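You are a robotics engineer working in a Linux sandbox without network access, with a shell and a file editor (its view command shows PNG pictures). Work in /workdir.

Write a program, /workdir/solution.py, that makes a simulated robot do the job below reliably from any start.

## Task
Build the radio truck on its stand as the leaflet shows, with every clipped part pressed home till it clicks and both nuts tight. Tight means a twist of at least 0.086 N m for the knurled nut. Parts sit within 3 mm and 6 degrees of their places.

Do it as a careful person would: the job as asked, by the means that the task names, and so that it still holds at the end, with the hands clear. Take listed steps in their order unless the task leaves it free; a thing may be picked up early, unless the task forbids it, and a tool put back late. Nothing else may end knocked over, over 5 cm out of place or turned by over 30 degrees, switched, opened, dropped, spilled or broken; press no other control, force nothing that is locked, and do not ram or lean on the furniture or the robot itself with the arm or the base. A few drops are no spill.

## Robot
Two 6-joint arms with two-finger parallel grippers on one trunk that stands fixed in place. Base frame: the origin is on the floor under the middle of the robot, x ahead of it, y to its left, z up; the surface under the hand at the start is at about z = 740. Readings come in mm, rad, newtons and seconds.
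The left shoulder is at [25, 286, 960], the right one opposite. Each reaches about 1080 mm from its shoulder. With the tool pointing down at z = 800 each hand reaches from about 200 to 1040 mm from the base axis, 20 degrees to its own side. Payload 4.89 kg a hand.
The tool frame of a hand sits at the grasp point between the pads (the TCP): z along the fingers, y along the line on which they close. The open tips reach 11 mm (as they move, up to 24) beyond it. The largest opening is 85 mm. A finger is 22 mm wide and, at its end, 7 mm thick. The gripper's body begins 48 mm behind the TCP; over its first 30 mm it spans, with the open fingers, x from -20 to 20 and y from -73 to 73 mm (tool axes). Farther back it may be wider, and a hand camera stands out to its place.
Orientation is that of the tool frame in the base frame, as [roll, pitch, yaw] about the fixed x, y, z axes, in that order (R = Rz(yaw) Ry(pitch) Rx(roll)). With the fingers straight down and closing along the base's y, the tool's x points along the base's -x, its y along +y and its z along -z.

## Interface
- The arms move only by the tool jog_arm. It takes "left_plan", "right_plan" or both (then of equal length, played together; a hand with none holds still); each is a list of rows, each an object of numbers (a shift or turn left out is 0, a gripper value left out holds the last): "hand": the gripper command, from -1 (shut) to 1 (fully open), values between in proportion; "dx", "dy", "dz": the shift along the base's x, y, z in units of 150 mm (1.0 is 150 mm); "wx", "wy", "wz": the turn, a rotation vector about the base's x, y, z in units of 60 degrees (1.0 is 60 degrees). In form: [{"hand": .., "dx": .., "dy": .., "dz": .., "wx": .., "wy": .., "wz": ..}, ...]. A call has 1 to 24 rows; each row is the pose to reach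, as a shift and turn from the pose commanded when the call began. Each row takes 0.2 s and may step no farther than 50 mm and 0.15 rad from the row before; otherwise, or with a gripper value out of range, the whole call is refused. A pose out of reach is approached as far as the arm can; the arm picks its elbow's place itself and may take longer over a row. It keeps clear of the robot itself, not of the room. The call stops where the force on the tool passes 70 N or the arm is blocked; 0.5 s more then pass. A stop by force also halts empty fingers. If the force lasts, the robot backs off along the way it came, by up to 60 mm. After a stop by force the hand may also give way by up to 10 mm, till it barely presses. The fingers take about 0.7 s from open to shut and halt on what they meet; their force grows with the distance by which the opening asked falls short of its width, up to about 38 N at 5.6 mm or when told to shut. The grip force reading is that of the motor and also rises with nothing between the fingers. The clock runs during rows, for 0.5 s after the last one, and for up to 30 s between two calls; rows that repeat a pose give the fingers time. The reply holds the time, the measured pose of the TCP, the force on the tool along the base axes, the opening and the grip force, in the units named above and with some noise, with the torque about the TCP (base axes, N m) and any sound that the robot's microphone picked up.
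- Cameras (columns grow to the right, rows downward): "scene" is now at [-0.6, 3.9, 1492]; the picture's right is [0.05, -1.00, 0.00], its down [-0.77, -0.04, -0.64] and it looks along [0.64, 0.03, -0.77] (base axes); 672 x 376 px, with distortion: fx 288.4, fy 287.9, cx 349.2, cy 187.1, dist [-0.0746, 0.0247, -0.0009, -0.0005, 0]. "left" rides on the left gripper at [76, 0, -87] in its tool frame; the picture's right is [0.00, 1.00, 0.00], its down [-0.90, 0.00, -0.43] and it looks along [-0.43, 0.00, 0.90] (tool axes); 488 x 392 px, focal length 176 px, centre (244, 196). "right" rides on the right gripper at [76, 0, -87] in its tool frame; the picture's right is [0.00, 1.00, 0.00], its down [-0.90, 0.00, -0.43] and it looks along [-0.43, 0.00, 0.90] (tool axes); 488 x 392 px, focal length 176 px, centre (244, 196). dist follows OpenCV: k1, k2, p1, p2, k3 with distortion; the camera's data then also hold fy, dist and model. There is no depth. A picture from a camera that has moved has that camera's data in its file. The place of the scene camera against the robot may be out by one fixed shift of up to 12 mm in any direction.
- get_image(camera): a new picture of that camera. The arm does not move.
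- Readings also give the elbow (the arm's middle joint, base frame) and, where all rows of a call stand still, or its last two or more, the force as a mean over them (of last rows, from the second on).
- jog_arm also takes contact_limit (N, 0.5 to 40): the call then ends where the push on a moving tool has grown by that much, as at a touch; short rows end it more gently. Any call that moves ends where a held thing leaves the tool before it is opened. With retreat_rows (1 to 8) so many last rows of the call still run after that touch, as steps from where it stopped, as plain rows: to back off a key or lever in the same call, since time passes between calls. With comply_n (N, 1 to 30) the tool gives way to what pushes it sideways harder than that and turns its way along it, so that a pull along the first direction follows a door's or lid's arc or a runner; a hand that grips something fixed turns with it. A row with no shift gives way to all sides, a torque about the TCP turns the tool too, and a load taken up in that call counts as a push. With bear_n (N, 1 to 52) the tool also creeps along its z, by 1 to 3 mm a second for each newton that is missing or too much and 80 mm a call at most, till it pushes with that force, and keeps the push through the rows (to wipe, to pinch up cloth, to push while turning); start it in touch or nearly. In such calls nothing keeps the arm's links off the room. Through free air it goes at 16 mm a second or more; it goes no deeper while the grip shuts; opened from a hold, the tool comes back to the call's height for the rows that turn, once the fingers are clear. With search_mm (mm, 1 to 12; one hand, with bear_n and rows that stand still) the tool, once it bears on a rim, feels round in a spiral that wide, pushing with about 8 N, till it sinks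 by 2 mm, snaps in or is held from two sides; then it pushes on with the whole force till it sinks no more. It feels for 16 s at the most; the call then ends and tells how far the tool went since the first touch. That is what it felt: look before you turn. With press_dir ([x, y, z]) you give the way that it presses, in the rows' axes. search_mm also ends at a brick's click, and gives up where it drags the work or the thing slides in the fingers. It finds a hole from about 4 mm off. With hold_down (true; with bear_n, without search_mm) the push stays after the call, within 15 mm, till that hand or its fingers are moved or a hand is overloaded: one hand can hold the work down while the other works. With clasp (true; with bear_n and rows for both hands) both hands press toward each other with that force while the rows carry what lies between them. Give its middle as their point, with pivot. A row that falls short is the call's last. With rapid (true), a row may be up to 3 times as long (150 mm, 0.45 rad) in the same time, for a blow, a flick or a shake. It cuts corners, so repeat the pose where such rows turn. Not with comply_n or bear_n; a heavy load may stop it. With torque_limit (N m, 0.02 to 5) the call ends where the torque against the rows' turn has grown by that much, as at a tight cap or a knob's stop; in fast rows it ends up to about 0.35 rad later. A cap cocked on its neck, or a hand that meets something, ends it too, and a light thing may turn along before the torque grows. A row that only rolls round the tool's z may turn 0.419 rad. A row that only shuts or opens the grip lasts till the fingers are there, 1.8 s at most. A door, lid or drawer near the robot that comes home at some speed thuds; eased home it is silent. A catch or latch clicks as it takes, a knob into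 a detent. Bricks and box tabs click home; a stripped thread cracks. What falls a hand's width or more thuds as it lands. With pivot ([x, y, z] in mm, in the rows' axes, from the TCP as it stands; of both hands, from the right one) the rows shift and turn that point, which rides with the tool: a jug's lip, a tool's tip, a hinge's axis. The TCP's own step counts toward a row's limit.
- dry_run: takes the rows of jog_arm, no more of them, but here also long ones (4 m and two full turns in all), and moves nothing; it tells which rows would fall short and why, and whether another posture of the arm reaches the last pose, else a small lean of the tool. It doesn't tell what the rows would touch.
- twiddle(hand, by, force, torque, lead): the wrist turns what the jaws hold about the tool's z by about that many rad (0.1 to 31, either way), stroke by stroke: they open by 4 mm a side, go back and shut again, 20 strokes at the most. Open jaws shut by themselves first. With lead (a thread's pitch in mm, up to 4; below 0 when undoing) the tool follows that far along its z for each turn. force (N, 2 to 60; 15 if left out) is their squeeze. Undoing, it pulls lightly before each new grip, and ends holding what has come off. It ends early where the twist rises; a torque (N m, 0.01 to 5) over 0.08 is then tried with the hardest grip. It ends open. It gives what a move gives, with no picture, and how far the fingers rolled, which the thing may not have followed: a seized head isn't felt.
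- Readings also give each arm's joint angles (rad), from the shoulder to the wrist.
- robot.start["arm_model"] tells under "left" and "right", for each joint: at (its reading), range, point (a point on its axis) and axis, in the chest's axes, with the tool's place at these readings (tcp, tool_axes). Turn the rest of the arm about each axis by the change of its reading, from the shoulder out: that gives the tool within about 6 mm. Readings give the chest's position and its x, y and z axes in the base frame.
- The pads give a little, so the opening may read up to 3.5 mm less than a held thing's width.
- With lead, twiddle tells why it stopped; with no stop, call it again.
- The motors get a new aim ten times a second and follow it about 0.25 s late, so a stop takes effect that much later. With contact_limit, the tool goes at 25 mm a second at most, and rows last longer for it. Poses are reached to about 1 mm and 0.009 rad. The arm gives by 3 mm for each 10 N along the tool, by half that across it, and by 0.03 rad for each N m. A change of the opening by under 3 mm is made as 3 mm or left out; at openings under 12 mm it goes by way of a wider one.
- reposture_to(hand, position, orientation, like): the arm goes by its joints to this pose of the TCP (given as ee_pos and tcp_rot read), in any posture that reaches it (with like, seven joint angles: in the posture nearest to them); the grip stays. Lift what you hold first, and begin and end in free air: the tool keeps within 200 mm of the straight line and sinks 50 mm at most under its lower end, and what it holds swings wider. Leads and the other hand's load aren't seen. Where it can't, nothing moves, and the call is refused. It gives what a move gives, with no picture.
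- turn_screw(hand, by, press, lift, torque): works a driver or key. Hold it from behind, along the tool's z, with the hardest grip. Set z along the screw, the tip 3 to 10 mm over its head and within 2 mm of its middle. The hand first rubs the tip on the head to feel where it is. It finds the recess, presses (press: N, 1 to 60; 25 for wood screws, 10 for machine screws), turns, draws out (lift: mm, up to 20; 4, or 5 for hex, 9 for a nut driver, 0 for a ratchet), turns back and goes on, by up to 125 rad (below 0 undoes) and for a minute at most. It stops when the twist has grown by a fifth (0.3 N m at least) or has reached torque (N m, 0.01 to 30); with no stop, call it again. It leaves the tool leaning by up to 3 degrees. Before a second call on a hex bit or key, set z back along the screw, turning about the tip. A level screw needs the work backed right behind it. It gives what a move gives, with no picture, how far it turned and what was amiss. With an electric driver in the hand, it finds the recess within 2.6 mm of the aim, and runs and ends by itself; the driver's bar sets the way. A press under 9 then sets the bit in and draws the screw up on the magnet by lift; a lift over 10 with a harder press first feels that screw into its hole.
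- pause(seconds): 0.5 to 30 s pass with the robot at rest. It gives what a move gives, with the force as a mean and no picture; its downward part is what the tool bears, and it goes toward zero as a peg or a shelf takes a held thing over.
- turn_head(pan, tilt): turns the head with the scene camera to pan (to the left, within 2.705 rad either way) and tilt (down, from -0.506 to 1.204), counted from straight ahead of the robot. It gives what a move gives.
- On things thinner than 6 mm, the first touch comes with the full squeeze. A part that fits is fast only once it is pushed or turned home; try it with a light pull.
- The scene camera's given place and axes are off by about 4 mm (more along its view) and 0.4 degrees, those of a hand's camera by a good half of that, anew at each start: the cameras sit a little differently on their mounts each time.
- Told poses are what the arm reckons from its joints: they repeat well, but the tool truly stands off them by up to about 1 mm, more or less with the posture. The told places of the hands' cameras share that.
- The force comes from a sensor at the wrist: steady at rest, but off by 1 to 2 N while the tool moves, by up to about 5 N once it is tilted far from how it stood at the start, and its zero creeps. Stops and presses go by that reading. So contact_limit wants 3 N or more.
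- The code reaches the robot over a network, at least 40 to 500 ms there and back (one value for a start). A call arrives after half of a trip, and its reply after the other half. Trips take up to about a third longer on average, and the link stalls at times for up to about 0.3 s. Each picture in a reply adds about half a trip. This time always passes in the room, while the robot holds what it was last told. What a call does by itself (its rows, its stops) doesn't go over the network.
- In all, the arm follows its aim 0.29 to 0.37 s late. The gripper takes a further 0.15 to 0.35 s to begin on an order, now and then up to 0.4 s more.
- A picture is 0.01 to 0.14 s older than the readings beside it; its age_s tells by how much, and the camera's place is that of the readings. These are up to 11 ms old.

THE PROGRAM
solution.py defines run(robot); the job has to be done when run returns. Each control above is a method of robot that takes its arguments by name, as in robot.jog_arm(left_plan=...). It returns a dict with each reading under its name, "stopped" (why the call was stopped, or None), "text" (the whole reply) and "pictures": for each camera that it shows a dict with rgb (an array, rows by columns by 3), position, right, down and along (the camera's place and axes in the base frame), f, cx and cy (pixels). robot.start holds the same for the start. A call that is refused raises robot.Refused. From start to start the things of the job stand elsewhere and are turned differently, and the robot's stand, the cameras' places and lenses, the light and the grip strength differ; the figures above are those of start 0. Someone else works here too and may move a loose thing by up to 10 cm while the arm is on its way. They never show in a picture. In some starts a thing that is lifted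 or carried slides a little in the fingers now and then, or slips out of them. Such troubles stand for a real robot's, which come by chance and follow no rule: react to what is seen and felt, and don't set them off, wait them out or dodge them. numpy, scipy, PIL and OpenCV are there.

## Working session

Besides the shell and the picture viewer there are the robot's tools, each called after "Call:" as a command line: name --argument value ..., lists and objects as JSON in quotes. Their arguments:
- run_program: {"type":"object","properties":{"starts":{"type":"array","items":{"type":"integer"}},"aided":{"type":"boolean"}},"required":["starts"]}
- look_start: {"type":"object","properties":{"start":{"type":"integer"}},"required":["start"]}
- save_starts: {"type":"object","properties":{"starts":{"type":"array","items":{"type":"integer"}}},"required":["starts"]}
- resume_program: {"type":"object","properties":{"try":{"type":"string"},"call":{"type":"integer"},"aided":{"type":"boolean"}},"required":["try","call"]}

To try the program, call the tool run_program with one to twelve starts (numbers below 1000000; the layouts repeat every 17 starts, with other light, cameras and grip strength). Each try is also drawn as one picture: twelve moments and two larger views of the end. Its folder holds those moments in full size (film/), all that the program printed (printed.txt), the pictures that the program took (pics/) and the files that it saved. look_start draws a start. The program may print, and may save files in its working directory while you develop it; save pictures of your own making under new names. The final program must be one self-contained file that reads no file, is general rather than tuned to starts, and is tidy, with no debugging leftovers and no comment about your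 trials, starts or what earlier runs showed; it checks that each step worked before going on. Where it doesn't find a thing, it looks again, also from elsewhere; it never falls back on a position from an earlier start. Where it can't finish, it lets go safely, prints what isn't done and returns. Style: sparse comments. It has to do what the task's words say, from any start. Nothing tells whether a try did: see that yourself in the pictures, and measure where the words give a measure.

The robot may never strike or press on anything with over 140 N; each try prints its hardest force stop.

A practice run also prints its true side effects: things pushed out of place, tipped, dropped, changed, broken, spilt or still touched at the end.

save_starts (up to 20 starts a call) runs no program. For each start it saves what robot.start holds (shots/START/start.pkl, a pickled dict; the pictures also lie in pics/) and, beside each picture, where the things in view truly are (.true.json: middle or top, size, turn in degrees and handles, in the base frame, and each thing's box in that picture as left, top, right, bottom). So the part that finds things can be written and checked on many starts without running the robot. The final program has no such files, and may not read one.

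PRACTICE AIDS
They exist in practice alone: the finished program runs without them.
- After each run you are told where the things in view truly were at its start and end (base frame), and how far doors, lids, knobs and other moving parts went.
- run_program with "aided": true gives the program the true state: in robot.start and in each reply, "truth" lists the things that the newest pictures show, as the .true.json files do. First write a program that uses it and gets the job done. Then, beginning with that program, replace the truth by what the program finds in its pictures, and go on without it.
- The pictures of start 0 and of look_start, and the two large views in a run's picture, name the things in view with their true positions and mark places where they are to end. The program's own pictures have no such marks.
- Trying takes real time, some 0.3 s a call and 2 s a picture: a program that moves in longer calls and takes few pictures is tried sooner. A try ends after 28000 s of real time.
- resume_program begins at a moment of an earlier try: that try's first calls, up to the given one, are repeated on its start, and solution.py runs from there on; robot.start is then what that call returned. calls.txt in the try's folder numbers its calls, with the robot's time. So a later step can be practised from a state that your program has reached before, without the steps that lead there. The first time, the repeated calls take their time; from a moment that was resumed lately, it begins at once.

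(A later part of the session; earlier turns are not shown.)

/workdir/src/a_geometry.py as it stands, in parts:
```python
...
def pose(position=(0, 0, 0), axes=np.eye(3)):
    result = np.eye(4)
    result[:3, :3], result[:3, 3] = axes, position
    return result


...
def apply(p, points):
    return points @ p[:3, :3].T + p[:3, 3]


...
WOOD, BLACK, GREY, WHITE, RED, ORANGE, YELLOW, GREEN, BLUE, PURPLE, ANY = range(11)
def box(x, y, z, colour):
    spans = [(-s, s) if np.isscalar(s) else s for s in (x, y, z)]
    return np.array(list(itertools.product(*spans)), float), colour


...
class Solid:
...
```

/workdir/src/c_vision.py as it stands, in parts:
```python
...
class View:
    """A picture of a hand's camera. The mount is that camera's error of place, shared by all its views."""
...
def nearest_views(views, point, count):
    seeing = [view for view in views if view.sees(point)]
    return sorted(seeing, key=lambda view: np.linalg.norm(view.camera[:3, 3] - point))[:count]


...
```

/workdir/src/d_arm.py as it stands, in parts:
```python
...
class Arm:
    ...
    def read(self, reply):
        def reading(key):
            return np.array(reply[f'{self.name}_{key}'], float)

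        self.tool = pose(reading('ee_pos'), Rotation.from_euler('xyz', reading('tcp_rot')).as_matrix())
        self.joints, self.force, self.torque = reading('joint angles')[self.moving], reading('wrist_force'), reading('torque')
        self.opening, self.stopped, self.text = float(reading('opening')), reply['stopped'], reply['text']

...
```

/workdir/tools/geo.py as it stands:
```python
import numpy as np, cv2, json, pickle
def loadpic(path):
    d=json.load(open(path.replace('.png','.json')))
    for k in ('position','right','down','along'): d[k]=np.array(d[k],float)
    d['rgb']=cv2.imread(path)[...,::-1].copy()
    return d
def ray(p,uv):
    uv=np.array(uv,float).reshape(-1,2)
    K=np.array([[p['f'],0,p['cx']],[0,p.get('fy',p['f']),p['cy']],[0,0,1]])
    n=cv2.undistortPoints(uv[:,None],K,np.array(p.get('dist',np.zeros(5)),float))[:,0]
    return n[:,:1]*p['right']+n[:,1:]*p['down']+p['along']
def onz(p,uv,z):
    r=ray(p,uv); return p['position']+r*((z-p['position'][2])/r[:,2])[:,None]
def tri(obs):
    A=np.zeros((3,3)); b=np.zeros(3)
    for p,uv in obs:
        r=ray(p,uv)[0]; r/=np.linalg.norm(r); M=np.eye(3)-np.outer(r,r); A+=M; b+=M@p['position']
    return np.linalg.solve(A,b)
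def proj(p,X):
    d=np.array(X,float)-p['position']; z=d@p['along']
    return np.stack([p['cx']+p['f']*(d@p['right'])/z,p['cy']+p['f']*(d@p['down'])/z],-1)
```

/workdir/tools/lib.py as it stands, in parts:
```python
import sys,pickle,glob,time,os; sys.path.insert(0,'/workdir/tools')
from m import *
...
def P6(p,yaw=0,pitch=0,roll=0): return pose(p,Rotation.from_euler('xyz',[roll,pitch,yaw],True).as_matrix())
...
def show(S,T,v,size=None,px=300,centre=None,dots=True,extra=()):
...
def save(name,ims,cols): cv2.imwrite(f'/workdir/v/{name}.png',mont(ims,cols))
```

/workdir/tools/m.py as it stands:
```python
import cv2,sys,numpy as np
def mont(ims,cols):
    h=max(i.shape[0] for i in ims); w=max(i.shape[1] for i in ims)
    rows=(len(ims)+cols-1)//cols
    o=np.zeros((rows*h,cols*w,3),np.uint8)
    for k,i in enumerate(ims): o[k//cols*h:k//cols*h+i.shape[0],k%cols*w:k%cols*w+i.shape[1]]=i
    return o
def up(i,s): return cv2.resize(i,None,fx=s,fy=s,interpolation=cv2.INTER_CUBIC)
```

Call:
run_program --starts '[0,1,2,3,4,5]' --aided true

```text
start 0: the program crashed; ended at 36 s after 19 calls; force stops 0; side effects: none; picture: runs/008_start0/film.png
truly, at the start (base frame, mm): geared axle middle [643.0, 257.0, 784.0], turned -7.0 degrees; plain axle middle [546.0, 477.0, 778.0], turned -17.0 degrees; battery pack middle [450.0, 255.0, 762.0], turned 134.0 degrees; battery strap middle [750.0, 391.0, 760.0], turned -97.0 degrees; truck body middle [783.0, -307.0, 780.0], turned -119.0 degrees; truck motor middle [472.0, 368.0, 766.0], turned 88.0 degrees; axle keeper middle [499.0, 95.0, 766.0], turned 31.0 degrees; axle keeper middle [467.0, 470.0, 759.0], turned 171.0 degrees; steering servo middle [427.0, 333.0, 755.0], turned 109.0 degrees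; receiver middle [429.0, 75.0, 748.0], turned 174.0 degrees; knurled nut middle [406.0, -38.0, 746.0], turned 69.0 degrees; knurled nut middle [639.0, -17.0, 760.0], turned 81.0 degrees; bumper middle [559.0, -204.0, 762.0], turned 159.0 degrees; bumper middle [449.0, -282.0, 760.0], turned -71.0 degrees; post stopper middle [640.0, -230.0, 761.0], turned 103.0 degrees; post stopper middle [495.0, -32.0, 761.0], turned 117.0 degrees
truly, at the end (base frame, mm): geared axle middle [643.0, 257.0, 784.0], turned -7.0 degrees; plain axle middle [546.0, 477.0, 778.0], turned -17.0 degrees; battery pack middle [450.0, 255.0, 762.0], turned 134.0 degrees; battery strap middle [750.0, 391.0, 760.0], turned -97.0 degrees; truck body middle [783.0, -307.0, 780.0], turned -119.0 degrees; truck motor middle [472.0, 368.0, 766.0], turned 88.0 degrees; axle keeper middle [499.0, 95.0, 766.0], turned 31.0 degrees; axle keeper middle [467.0, 470.0, 759.0], turned 171.0 degrees; steering servo middle [427.0, 333.0, 755.0], turned 109.0 degrees; receiver middle [429.0, 75.0, 748.0], turned 174.0 degrees; knurled nut middle [406.0, -38.0, 746.0], turned 69.0 degrees; knurled nut middle [639.0, -17.0, 760.0], turned 81.0 degrees; bumper middle [559.0, -204.0, 762.0], turned 159.0 degrees; bumper middle [449.0, -282.0, 760.0], turned -71.0 degrees; post stopper middle [495.0, -32.0, 761.0], turned 117.0 degrees; spoiler middle [567.0, -285.0, 771.0], turned 113.0 degrees
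[584.   38.6 778.8] [  0.6  -0.3 -90.4] 0.5817742602244143
Traceback (most recent call last):
  File "solution.py", line 759, in run
    a.move(viewpoint(T[:3,3],yaw,tilt,h),rest=2); V.append(a.look('cal'))
    ~~~~~~^^^^^^^^^^^^^^^^^^^^^^^^^^^^^^^^^^^^^^
  File "solution.py", line 706, in move
    return self.follow(self.line(self.aim, goal), opening, rest, **options)
                       ~~~~~~~~~^^^^^^^^^^^^^^^^
  File "solution.py", line 682, in line
    raise Trouble('a pose is out of reach')
<run_path>.Trouble: a pose is out of reach

start 1: the program crashed; ended at 32 s after 19 calls; force stops 0; side effects: none; picture: runs/008_start1/film.png
truly, at the start (base frame, mm): geared axle middle [725.0, 215.0, 784.0], turned -90.0 degrees; plain axle middle [815.0, 315.0, 778.0], turned 109.0 degrees; battery pack middle [461.0, 206.0, 749.0], turned -15.0 degrees; battery strap middle [735.0, -126.0, 760.0], turned -53.0 degrees; truck body middle [816.0, -340.0, 783.0], turned 136.0 degrees; truck motor middle [531.0, 364.0, 766.0], turned -42.0 degrees; axle keeper middle [469.0, -25.0, 752.0], turned -46.0 degrees; axle keeper middle [597.0, 427.0, 759.0], turned -164.0 degrees; steering servo middle [466.0, 277.0, 746.0], turned -147.0 degrees; receiver middle [545.0, 16.0, 762.0], turned -95.0 degrees; knurled nut middle [458.0, 156.0, 746.0], turned 66.0 degrees; knurled nut middle [672.0, -309.0, 760.0], turned 179.0 degrees; bumper middle [487.0, -257.0, 748.0], turned 3.0 degrees; bumper middle [541.0, -409.0, 762.0], turned 6.0 degrees; post stopper middle [560.0, 107.0, 761.0], turned 151.0 degrees; post stopper middle [675.0, 132.0, 761.0], turned -37.0 degrees
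truly, at the end (base frame, mm): geared axle middle [725.0, 215.0, 784.0], turned -90.0 degrees; plain axle middle [815.0, 315.0, 778.0], turned 109.0 degrees; battery pack middle [461.0, 206.0, 749.0], turned -15.0 degrees; battery strap middle [735.0, -126.0, 760.0], turned -53.0 degrees; truck body middle [816.0, -340.0, 783.0], turned 136.0 degrees; truck motor middle [531.0, 364.0, 766.0], turned -42.0 degrees; axle keeper middle [469.0, -25.0, 752.0], turned -46.0 degrees; axle keeper middle [597.0, 427.0, 759.0], turned -164.0 degrees; steering servo middle [466.0, 277.0, 746.0], turned -147.0 degrees; receiver middle [545.0, 16.0, 762.0], turned -95.0 degrees; knurled nut middle [458.0, 156.0, 746.0], turned 66.0 degrees; knurled nut middle [672.0, -309.0, 760.0], turned 179.0 degrees; bumper middle [487.0, -257.0, 748.0], turned 3.0 degrees; bumper middle [541.0, -409.0, 762.0], turned 6.0 degrees; post stopper middle [560.0, 107.0, 761.0], turned 151.0 degrees; post stopper middle [675.0, 132.0, 761.0], turned -37.0 degrees
[634.7  -9.3 777.3] [  0.1  -0.  -89.8] 0.6139241445324428
Traceback (most recent call last):
  File "solution.py", line 759, in run
    a.move(viewpoint(T[:3,3],yaw,tilt,h),rest=2); V.append(a.look('cal'))
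    ~~~~~~^^^^^^^^^^^^^^^^^^^^^^^^^^^^^^^^^^^^^^
  File "solution.py", line 706, in move
    return self.follow(self.line(self.aim, goal), opening, rest, **options)
                       ~~~~~~~~~^^^^^^^^^^^^^^^^
  File "solution.py", line 682, in line
    raise Trouble('a pose is out of reach')
<run_path>.Trouble: a pose is out of reach

start 2: the program crashed; ended at 30 s after 19 calls; force stops 0; side effects: none; picture: runs/008_start2/film.png
truly, at the start (base frame, mm): geared axle middle [450.0, 191.0, 770.0], turned -166.0 degrees; plain axle middle [725.0, 300.0, 784.0], turned -90.0 degrees; battery pack middle [477.0, 384.0, 756.0], turned 49.0 degrees; battery strap middle [545.0, 30.0, 760.0], turned 58.0 degrees; truck body middle [743.0, -315.0, 784.0], turned -90.0 degrees; truck motor middle [750.0, 372.0, 766.0], turned 170.0 degrees; axle keeper middle [675.0, 440.0, 759.0], turned 130.0 degrees; axle keeper middle [587.0, 200.0, 766.0], turned 165.0 degrees; steering servo middle [501.0, 457.0, 746.0], turned -9.0 degrees; receiver middle [546.0, 464.0, 753.0], turned 161.0 degrees; knurled nut middle [543.0, 145.0, 760.0], turned 79.0 degrees; knurled nut middle [576.0, -252.0, 760.0], turned -41.0 degrees; bumper middle [477.0, 7.0, 748.0], turned -37.0 degrees; bumper middle [479.0, -89.0, 749.0], turned 65.0 degrees; post stopper middle [678.0, -313.0, 761.0], turned 129.0 degrees; spoiler middle [834.0, -328.0, 757.0], turned -9.0 degrees
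truly, at the end (base frame, mm): geared axle middle [450.0, 191.0, 770.0], turned -166.0 degrees; plain axle middle [725.0, 300.0, 784.0], turned -90.0 degrees; battery pack middle [477.0, 384.0, 756.0], turned 49.0 degrees; battery strap middle [545.0, 30.0, 760.0], turned 58.0 degrees; truck body middle [743.0, -315.0, 784.0], turned -90.0 degrees; truck motor middle [750.0, 372.0, 766.0], turned 170.0 degrees; axle keeper middle [675.0, 440.0, 759.0], turned 130.0 degrees; axle keeper middle [587.0, 200.0, 766.0], turned 165.0 degrees; receiver middle [546.0, 464.0, 753.0], turned 161.0 degrees; knurled nut middle [543.0, 145.0, 760.0], turned 79.0 degrees; knurled nut middle [576.0, -252.0, 760.0], turned -41.0 degrees; bumper middle [477.0, 7.0, 748.0], turned -37.0 degrees; bumper middle [479.0, -89.0, 749.0], turned 65.0 degrees; post stopper middle [792.0, -66.0, 761.0], turned 94.0 degrees; post stopper middle [678.0, -313.0, 761.0], turned 129.0 degrees; spoiler middle [834.0, -328.0, 757.0], turned -9.0 degrees
[636.5 -10.  779.2] [  0.2  -0.2 -89. ] 0.500663771621024
Traceback (most recent call last):
  File "solution.py", line 759, in run
    a.move(viewpoint(T[:3,3],yaw,tilt,h),rest=2); V.append(a.look('cal'))
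    ~~~~~~^^^^^^^^^^^^^^^^^^^^^^^^^^^^^^^^^^^^^^
  File "solution.py", line 706, in move
    return self.follow(self.line(self.aim, goal), opening, rest, **options)
                       ~~~~~~~~~^^^^^^^^^^^^^^^^
  File "solution.py", line 682, in line
    raise Trouble('a pose is out of reach')
<run_path>.Trouble: a pose is out of reach

start 3: the program crashed; ended at 29 s after 19 calls; force stops 0; side effects: none; picture: runs/008_start3/film.png
truly, at the start (base frame, mm): geared axle middle [510.0, 355.0, 770.0], turned 177.0 degrees; plain axle middle [802.0, 83.0, 784.0], turned -163.0 degrees; battery pack middle [685.0, 333.0, 763.0], turned 166.0 degrees; battery strap middle [547.0, 165.0, 759.0], turned -3.0 degrees; truck body middle [793.0, -315.0, 784.0], turned -90.0 degrees; truck motor middle [502.0, 228.0, 752.0], turned 50.0 degrees; axle keeper middle [804.0, 428.0, 766.0], turned 113.0 degrees; axle keeper middle [798.0, 200.0, 766.0], turned -57.0 degrees; steering servo middle [750.0, 301.0, 760.0], turned 83.0 degrees; receiver middle [535.0, 121.0, 748.0], turned -11.0 degrees; knurled nut middle [924.0, -272.0, 746.0], turned 165.0 degrees; knurled nut middle [621.0, 80.0, 760.0], turned 75.0 degrees; bumper middle [704.0, -218.0, 762.0], turned -32.0 degrees; bumper middle [814.0, -41.0, 762.0], turned 2.0 degrees; post stopper middle [642.0, -145.0, 761.0], turned 78.0 degrees; post stopper middle [573.0, -216.0, 761.0], turned 95.0 degrees
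truly, at the end (base frame, mm): geared axle middle [510.0, 355.0, 770.0], turned 177.0 degrees; plain axle middle [802.0, 83.0, 784.0], turned -163.0 degrees; battery pack middle [685.0, 333.0, 763.0], turned 166.0 degrees; battery strap middle [547.0, 165.0, 759.0], turned -3.0 degrees; truck body middle [793.0, -315.0, 784.0], turned -90.0 degrees; truck motor middle [502.0, 228.0, 752.0], turned 50.0 degrees; axle keeper middle [804.0, 428.0, 766.0], turned 113.0 degrees; axle keeper middle [798.0, 200.0, 766.0], turned -57.0 degrees; steering servo middle [750.0, 301.0, 760.0], turned 83.0 degrees; receiver middle [535.0, 121.0, 748.0], turned -11.0 degrees; knurled nut middle [621.0, 80.0, 760.0], turned 75.0 degrees; bumper middle [704.0, -218.0, 762.0], turned -32.0 degrees; bumper middle [814.0, -41.0, 762.0], turned 2.0 degrees; post stopper middle [642.0, -145.0, 761.0], turned 78.0 degrees; post stopper middle [573.0, -216.0, 761.0], turned 95.0 degrees; spoiler middle [712.0, -342.0, 771.0], turned -169.0 degrees
[686.1  -8.2 779.5] [  0.2  -0.1 -90.2] 0.6804848214326561
Traceback (most recent call last):
  File "solution.py", line 759, in run
    a.move(viewpoint(T[:3,3],yaw,tilt,h),rest=2); V.append(a.look('cal'))
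    ~~~~~~^^^^^^^^^^^^^^^^^^^^^^^^^^^^^^^^^^^^^^
  File "solution.py", line 706, in move
    return self.follow(self.line(self.aim, goal), opening, rest, **options)
                       ~~~~~~~~~^^^^^^^^^^^^^^^^
  File "solution.py", line 682, in line
    raise Trouble('a pose is out of reach')
<run_path>.Trouble: a pose is out of reach

start 4: the program crashed; ended at 61 s after 42 calls; force stops 0; side effects: none; picture: runs/008_start4/film.png
truly, at the start (base frame, mm): geared axle middle [825.0, 315.0, 784.0], turned -90.0 degrees; plain axle middle [872.0, 442.0, 784.0], turned -128.0 degrees; battery pack middle [588.0, 202.0, 758.0], turned 168.0 degrees; battery strap middle [796.0, 195.0, 760.0], turned -116.0 degrees; truck body middle [844.0, -262.0, 784.0], turned -91.0 degrees; truck motor middle [672.0, 618.0, 752.0], turned -86.0 degrees; axle keeper middle [592.0, 339.0, 752.0], turned -1.0 degrees; axle keeper middle [563.0, 426.0, 752.0], turned 107.0 degrees; steering servo middle [865.0, 159.0, 760.0], turned -45.0 degrees; receiver middle [657.0, 223.0, 762.0], turned -88.0 degrees; knurled nut middle [807.0, 68.0, 760.0], turned 74.0 degrees; knurled nut middle [726.0, -78.0, 760.0], turned 155.0 degrees; bumper middle [656.0, -161.0, 762.0], turned -69.0 degrees; bumper middle [593.0, -18.0, 757.0], turned -38.0 degrees; post stopper middle [548.0, 1.0, 747.0], turned -66.0 degrees; spoiler middle [725.0, -240.0, 771.0], turned -135.0 degrees
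truly, at the end (base frame, mm): geared axle middle [825.0, 315.0, 784.0], turned -90.0 degrees; plain axle middle [872.0, 442.0, 784.0], turned -128.0 degrees; battery pack middle [588.0, 202.0, 758.0], turned 168.0 degrees; battery strap middle [796.0, 195.0, 760.0], turned -116.0 degrees; truck body middle [844.0, -262.0, 784.0], turned -91.0 degrees; truck motor middle [672.0, 618.0, 752.0], turned -86.0 degrees; axle keeper middle [592.0, 339.0, 752.0], turned -1.0 degrees; axle keeper middle [563.0, 426.0, 752.0], turned 107.0 degrees; steering servo middle [865.0, 159.0, 760.0], turned -45.0 degrees; receiver middle [657.0, 223.0, 762.0], turned -88.0 degrees; knurled nut middle [726.0, -78.0, 760.0], turned 155.0 degrees; bumper middle [656.0, -161.0, 762.0], turned -69.0 degrees; bumper middle [593.0, -18.0, 757.0], turned -38.0 degrees; post stopper middle [548.0, 1.0, 747.0], turned -66.0 degrees; spoiler middle [725.0, -240.0, 771.0], turned -135.0 degrees; lamp bar middle [814.0, -13.0, 760.0], turned -169.0 degrees
[734.2  82.6 781.5] [  0.5   0.4 -88.1] 0.47632052661200497
left [733.6  84.3 786.7] [ -0.2   0.5 -89.9] 0.37951362173685915 [-0.93  5.43 -4.07  7.31  2.88  0.91]
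Traceback (most recent call last):
  File "solution.py", line 757, in run
    a.move(upright(T[:3,3]+(0,0,200),-150))
    ~~~~~~^^^^^^^^^^^^^^^^^^^^^^^^^^^^^^^^^
  File "solution.py", line 706, in move
    return self.follow(self.line(self.aim, goal), opening, rest, **options)
                       ~~~~~~~~~^^^^^^^^^^^^^^^^
  File "solution.py", line 682, in line
    raise Trouble('a pose is out of reach')
<run_path>.Trouble: a pose is out of reach

start 5: the program crashed; ended at 72 s after 42 calls; force stops 0; side effects: none; picture: runs/008_start5/film.png
truly, at the start (base frame, mm): geared axle middle [566.0, 264.0, 778.0], turned -86.0 degrees; plain axle middle [844.0, 534.0, 778.0], turned -1.0 degrees; battery pack middle [636.0, 511.0, 763.0], turned -175.0 degrees; battery strap middle [843.0, 246.0, 760.0], turned 97.0 degrees; truck body middle [872.0, -266.0, 784.0], turned -118.0 degrees; truck motor middle [788.0, 355.0, 766.0], turned 99.0 degrees; axle keeper middle [592.0, 359.0, 759.0], turned -68.0 degrees; axle keeper middle [749.0, 562.0, 752.0], turned -97.0 degrees; steering servo middle [614.0, 457.0, 760.0], turned 167.0 degrees; receiver middle [795.0, 254.0, 762.0], turned 14.0 degrees; knurled nut middle [538.0, 37.0, 746.0], turned 131.0 degrees; knurled nut middle [674.0, 155.0, 760.0], turned -128.0 degrees; bumper middle [636.0, 88.0, 762.0], turned -148.0 degrees; bumper middle [612.0, -297.0, 762.0], turned -13.0 degrees; post stopper middle [841.0, -44.0, 761.0], turned -176.0 degrees; post stopper middle [811.0, -15.0, 761.0], turned -13.0 degrees
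truly, at the end (base frame, mm): geared axle middle [566.0, 264.0, 778.0], turned -86.0 degrees; plain axle middle [844.0, 534.0, 778.0], turned -1.0 degrees; battery pack middle [636.0, 511.0, 763.0], turned -175.0 degrees; battery strap middle [843.0, 246.0, 760.0], turned 97.0 degrees; truck body middle [872.0, -266.0, 784.0], turned -118.0 degrees; truck motor middle [788.0, 355.0, 766.0], turned 99.0 degrees; axle keeper middle [592.0, 359.0, 759.0], turned -68.0 degrees; axle keeper middle [749.0, 562.0, 752.0], turned -97.0 degrees; steering servo middle [614.0, 457.0, 760.0], turned 167.0 degrees; receiver middle [795.0, 254.0, 762.0], turned 14.0 degrees; knurled nut middle [538.0, 37.0, 746.0], turned 131.0 degrees; knurled nut middle [674.0, 155.0, 760.0], turned -128.0 degrees; bumper middle [636.0, 88.0, 762.0], turned -148.0 degrees; bumper middle [612.0, -297.0, 762.0], turned -13.0 degrees; spoiler middle [575.0, -95.0, 758.0], turned 73.0 degrees; lamp bar middle [738.0, -108.0, 760.0], turned -74.0 degrees
[729.2  81.  781.1] [  0.2   0.2 -90.1] 0.4690306905452753
left [731.4  82.1 779.3] [  1.9   0.4 -90.3] 0.2489060837052119 [-0.8   1.49 -0.72  8.66  2.94  5.3 ]
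Traceback (most recent call last):
  File "solution.py", line 757, in run
    a.move(upright(T[:3,3]+(0,0,200),-150))
    ~~~~~~^^^^^^^^^^^^^^^^^^^^^^^^^^^^^^^^^
  File "solution.py", line 706, in move
    return self.follow(self.line(self.aim, goal), opening, rest, **options)
                       ~~~~~~~~~^^^^^^^^^^^^^^^^
  File "solution.py", line 682, in line
    raise Trouble('a pose is out of reach')
<run_path>.Trouble: a pose is out of reach
```

```bash
cd /workdir; ls -la --time-style=full-iso runs/008_start*/solution.py runs/008_start*/film.png | awk '{print $7,$9}'; cat > /tmp/l.py <<'E'
import sys; sys.path.insert(0,'/workdir/tools')
from geo import *; from m import *
ims=[]
for k in (0,5):
    p=loadpic(f'shots/{k}/pics/000_scene.png'); im=up(np.clip(255*(p['rgb'][...,::-1]/255*1.3)**.7,0,255).astype(np.uint8),2.3)[:640]
    for x in range(0,672,50): cv2.putText(im,str(x),(int(x*2.3),12),0,.4,(0,255,255))
    for y in range(0,376,25): cv2.putText(im,str(y),(0,int(y*2.3)),0,.4,(0,255,255))
    ims.append(im)
cv2.imwrite('v/a.png',np.vstack(ims))
E
python /tmp/l.py
```

```text
00:00:00.000000000 runs/008_start0/film.png
06:27:41.746955845 runs/008_start0/solution.py
00:00:00.000000000 runs/008_start1/film.png
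06:28:00.344999666 runs/008_start1/solution.py
00:00:00.000000000 runs/008_start2/film.png
06:27:58.104794425 runs/008_start2/solution.py
00:00:00.000000000 runs/008_start3/film.png
06:27:42.061753136 runs/008_start3/solution.py
00:00:00.000000000 runs/008_start4/film.png
06:27:41.594170954 runs/008_start4/solution.py
00:00:00.000000000 runs/008_start5/film.png
06:27:41.898800146 runs/008_start5/solution.py
```

View /workdir/v/a.png

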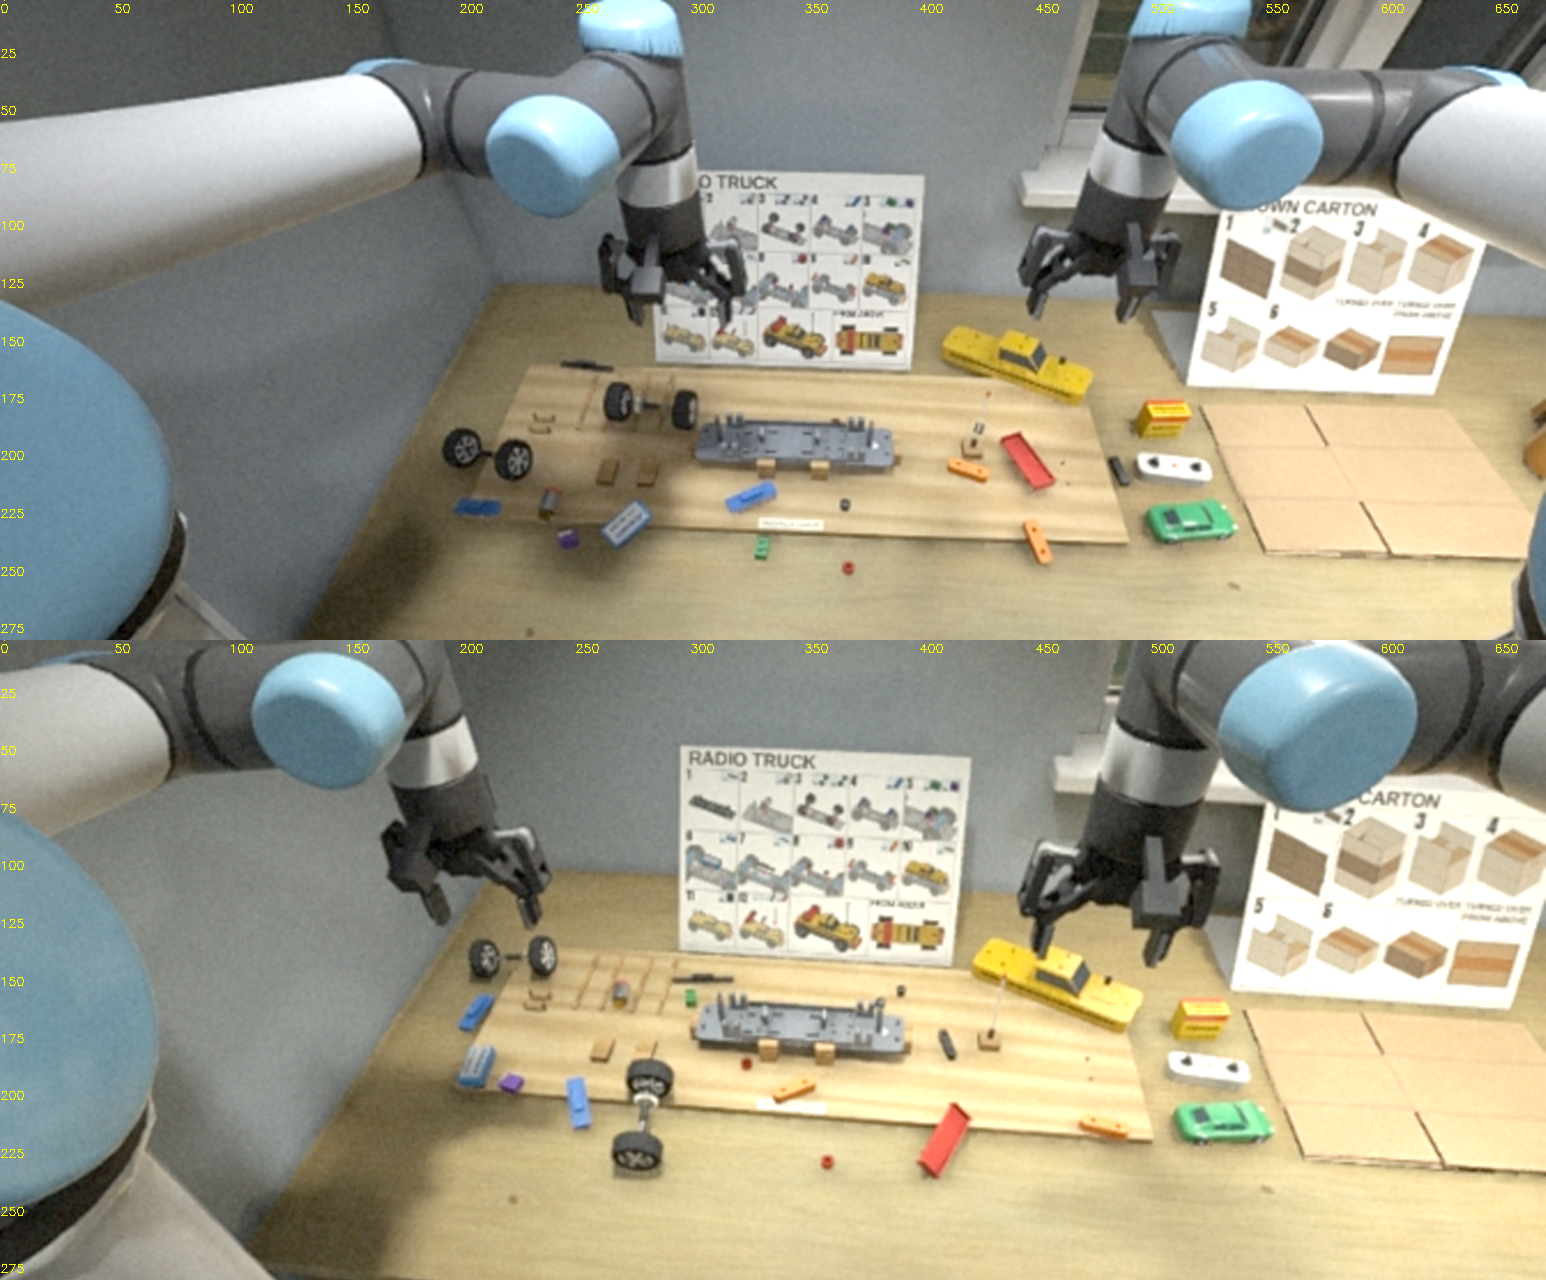

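```bash
cd /workdir; cat > /tmp/l.py <<'E'
import sys; sys.path.insert(0,'/workdir/tools')
from geo import *; from m import *
np.set_printoptions(precision=0,suppress=True)
p=loadpic('shots/0/pics/000_scene.png'); q=loadpic('shots/5/pics/000_scene.png'); q['position']=q['position']-[149.5,49,0]
def B(x): x=np.array(x).reshape(-1,3); return np.c_[-(x[:,1]-40.3),x[:,0]-583.3,x[:,2]-780.3]
s=2.3
print('table corner',B(onz(p,[(494/s,284/s),(305/s,630/s),(1540/s,316/s)],740)))
print('leaflet2 foot',B(onz(p,[(1187/s,385/s),(1436/s,394/s),(1152/s,312/s)],740)))
print('leaflet foot',B(onz(p,[(655/s,362/s),(910/s,369/s)],740)))
print('leaflet top',B(tri([(p,(924/s,176/s)),(q,(971/s,(758-640)/s))])))
print('sill',B(tri([(p,(1024/s,191/s)),(q,(1057/s,(778-640)/s))])),B(tri([(p,(1018/s,171/s)),(q,(1053/s,(758-640)/s))])))
for z in (900,950,1000,1050): print(z,B(onz(p,[(1024/s,191/s),(1018/s,171/s),(1222/s,215/s)],z)))
print('carton',B(onz(p,[(1202/s,405/s),(1266/s,551/s)],742)))
exec(open('/workdir/tools/lib.py').read())
L=pickle.load(open('/workdir/runs/007_start0/log.pkl','rb'))
ML=np.array([0.43,0.11,3.04, 2.83e-3,-1.06e-3,-6.08e-3]); MR=np.array([1.72,-1.5,-3.16,-1.09e-3,-2.36e-3,4.82e-3])
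V=[View(l['pic'],MR,pose(*l['pose']),l['opening']) for l in L[57:79]]
T=P6((583.3,40.3,780.3),-90)
S=Solid([box((485,610),(-135,-75),(-40,0),ANY),box((490,590),(-20,20),(-40,-5),ANY),box((495,555),(70,105),(-40,15),ANY),box((241,270),(3,31),(-26.3,-11.5),ANY),box(449,(-128,172),(-40,-26.3),ANY)],4)
W=nearest_views(V,apply(T,np.array([540,0,-20.])),20)
W=[W[i] for i in (0,2,5,8,11,14)]
save('a',[show(S,T,v,size=330,px=520,centre=(540,0,-20)) for v in W],3)
E
python /tmp/l.py
```

```text
table corner [[-582.  374.  -40.]
 [-584. -301.  -40.]
 [1358.  382.  -40.]]
leaflet2 foot [[ 621.  169.  -40.]
 [1039.  170.  -40.]
 [ 617.  350.  -40.]]
leaflet foot [[-240.  180.  -40.]
 [ 173.  182.  -40.]]
leaflet top [[178. 229. 274.]]
sill [[315. 278. 231.]] [[312. 319. 240.]]
900 [[367. 464. 120.]
 [368. 532. 120.]
 [694. 415. 120.]]
950 [[339. 375. 170.]
 [340. 438. 170.]
 [638. 330. 170.]]
1000 [[311. 287. 220.]
 [312. 343. 220.]
 [583. 246. 220.]]
1050 [[283. 198. 270.]
 [284. 249. 270.]
 [527. 162. 270.]]
carton [[ 629.  124.  -38.]
 [ 627. -136.  -38.]]Traceback (most recent call last):
  File "/tmp/l.py", line 21, in <module>
    W=[W[i] for i in (0,2,5,8,11,14)]
       ~^^^
IndexError: list index out of range
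```

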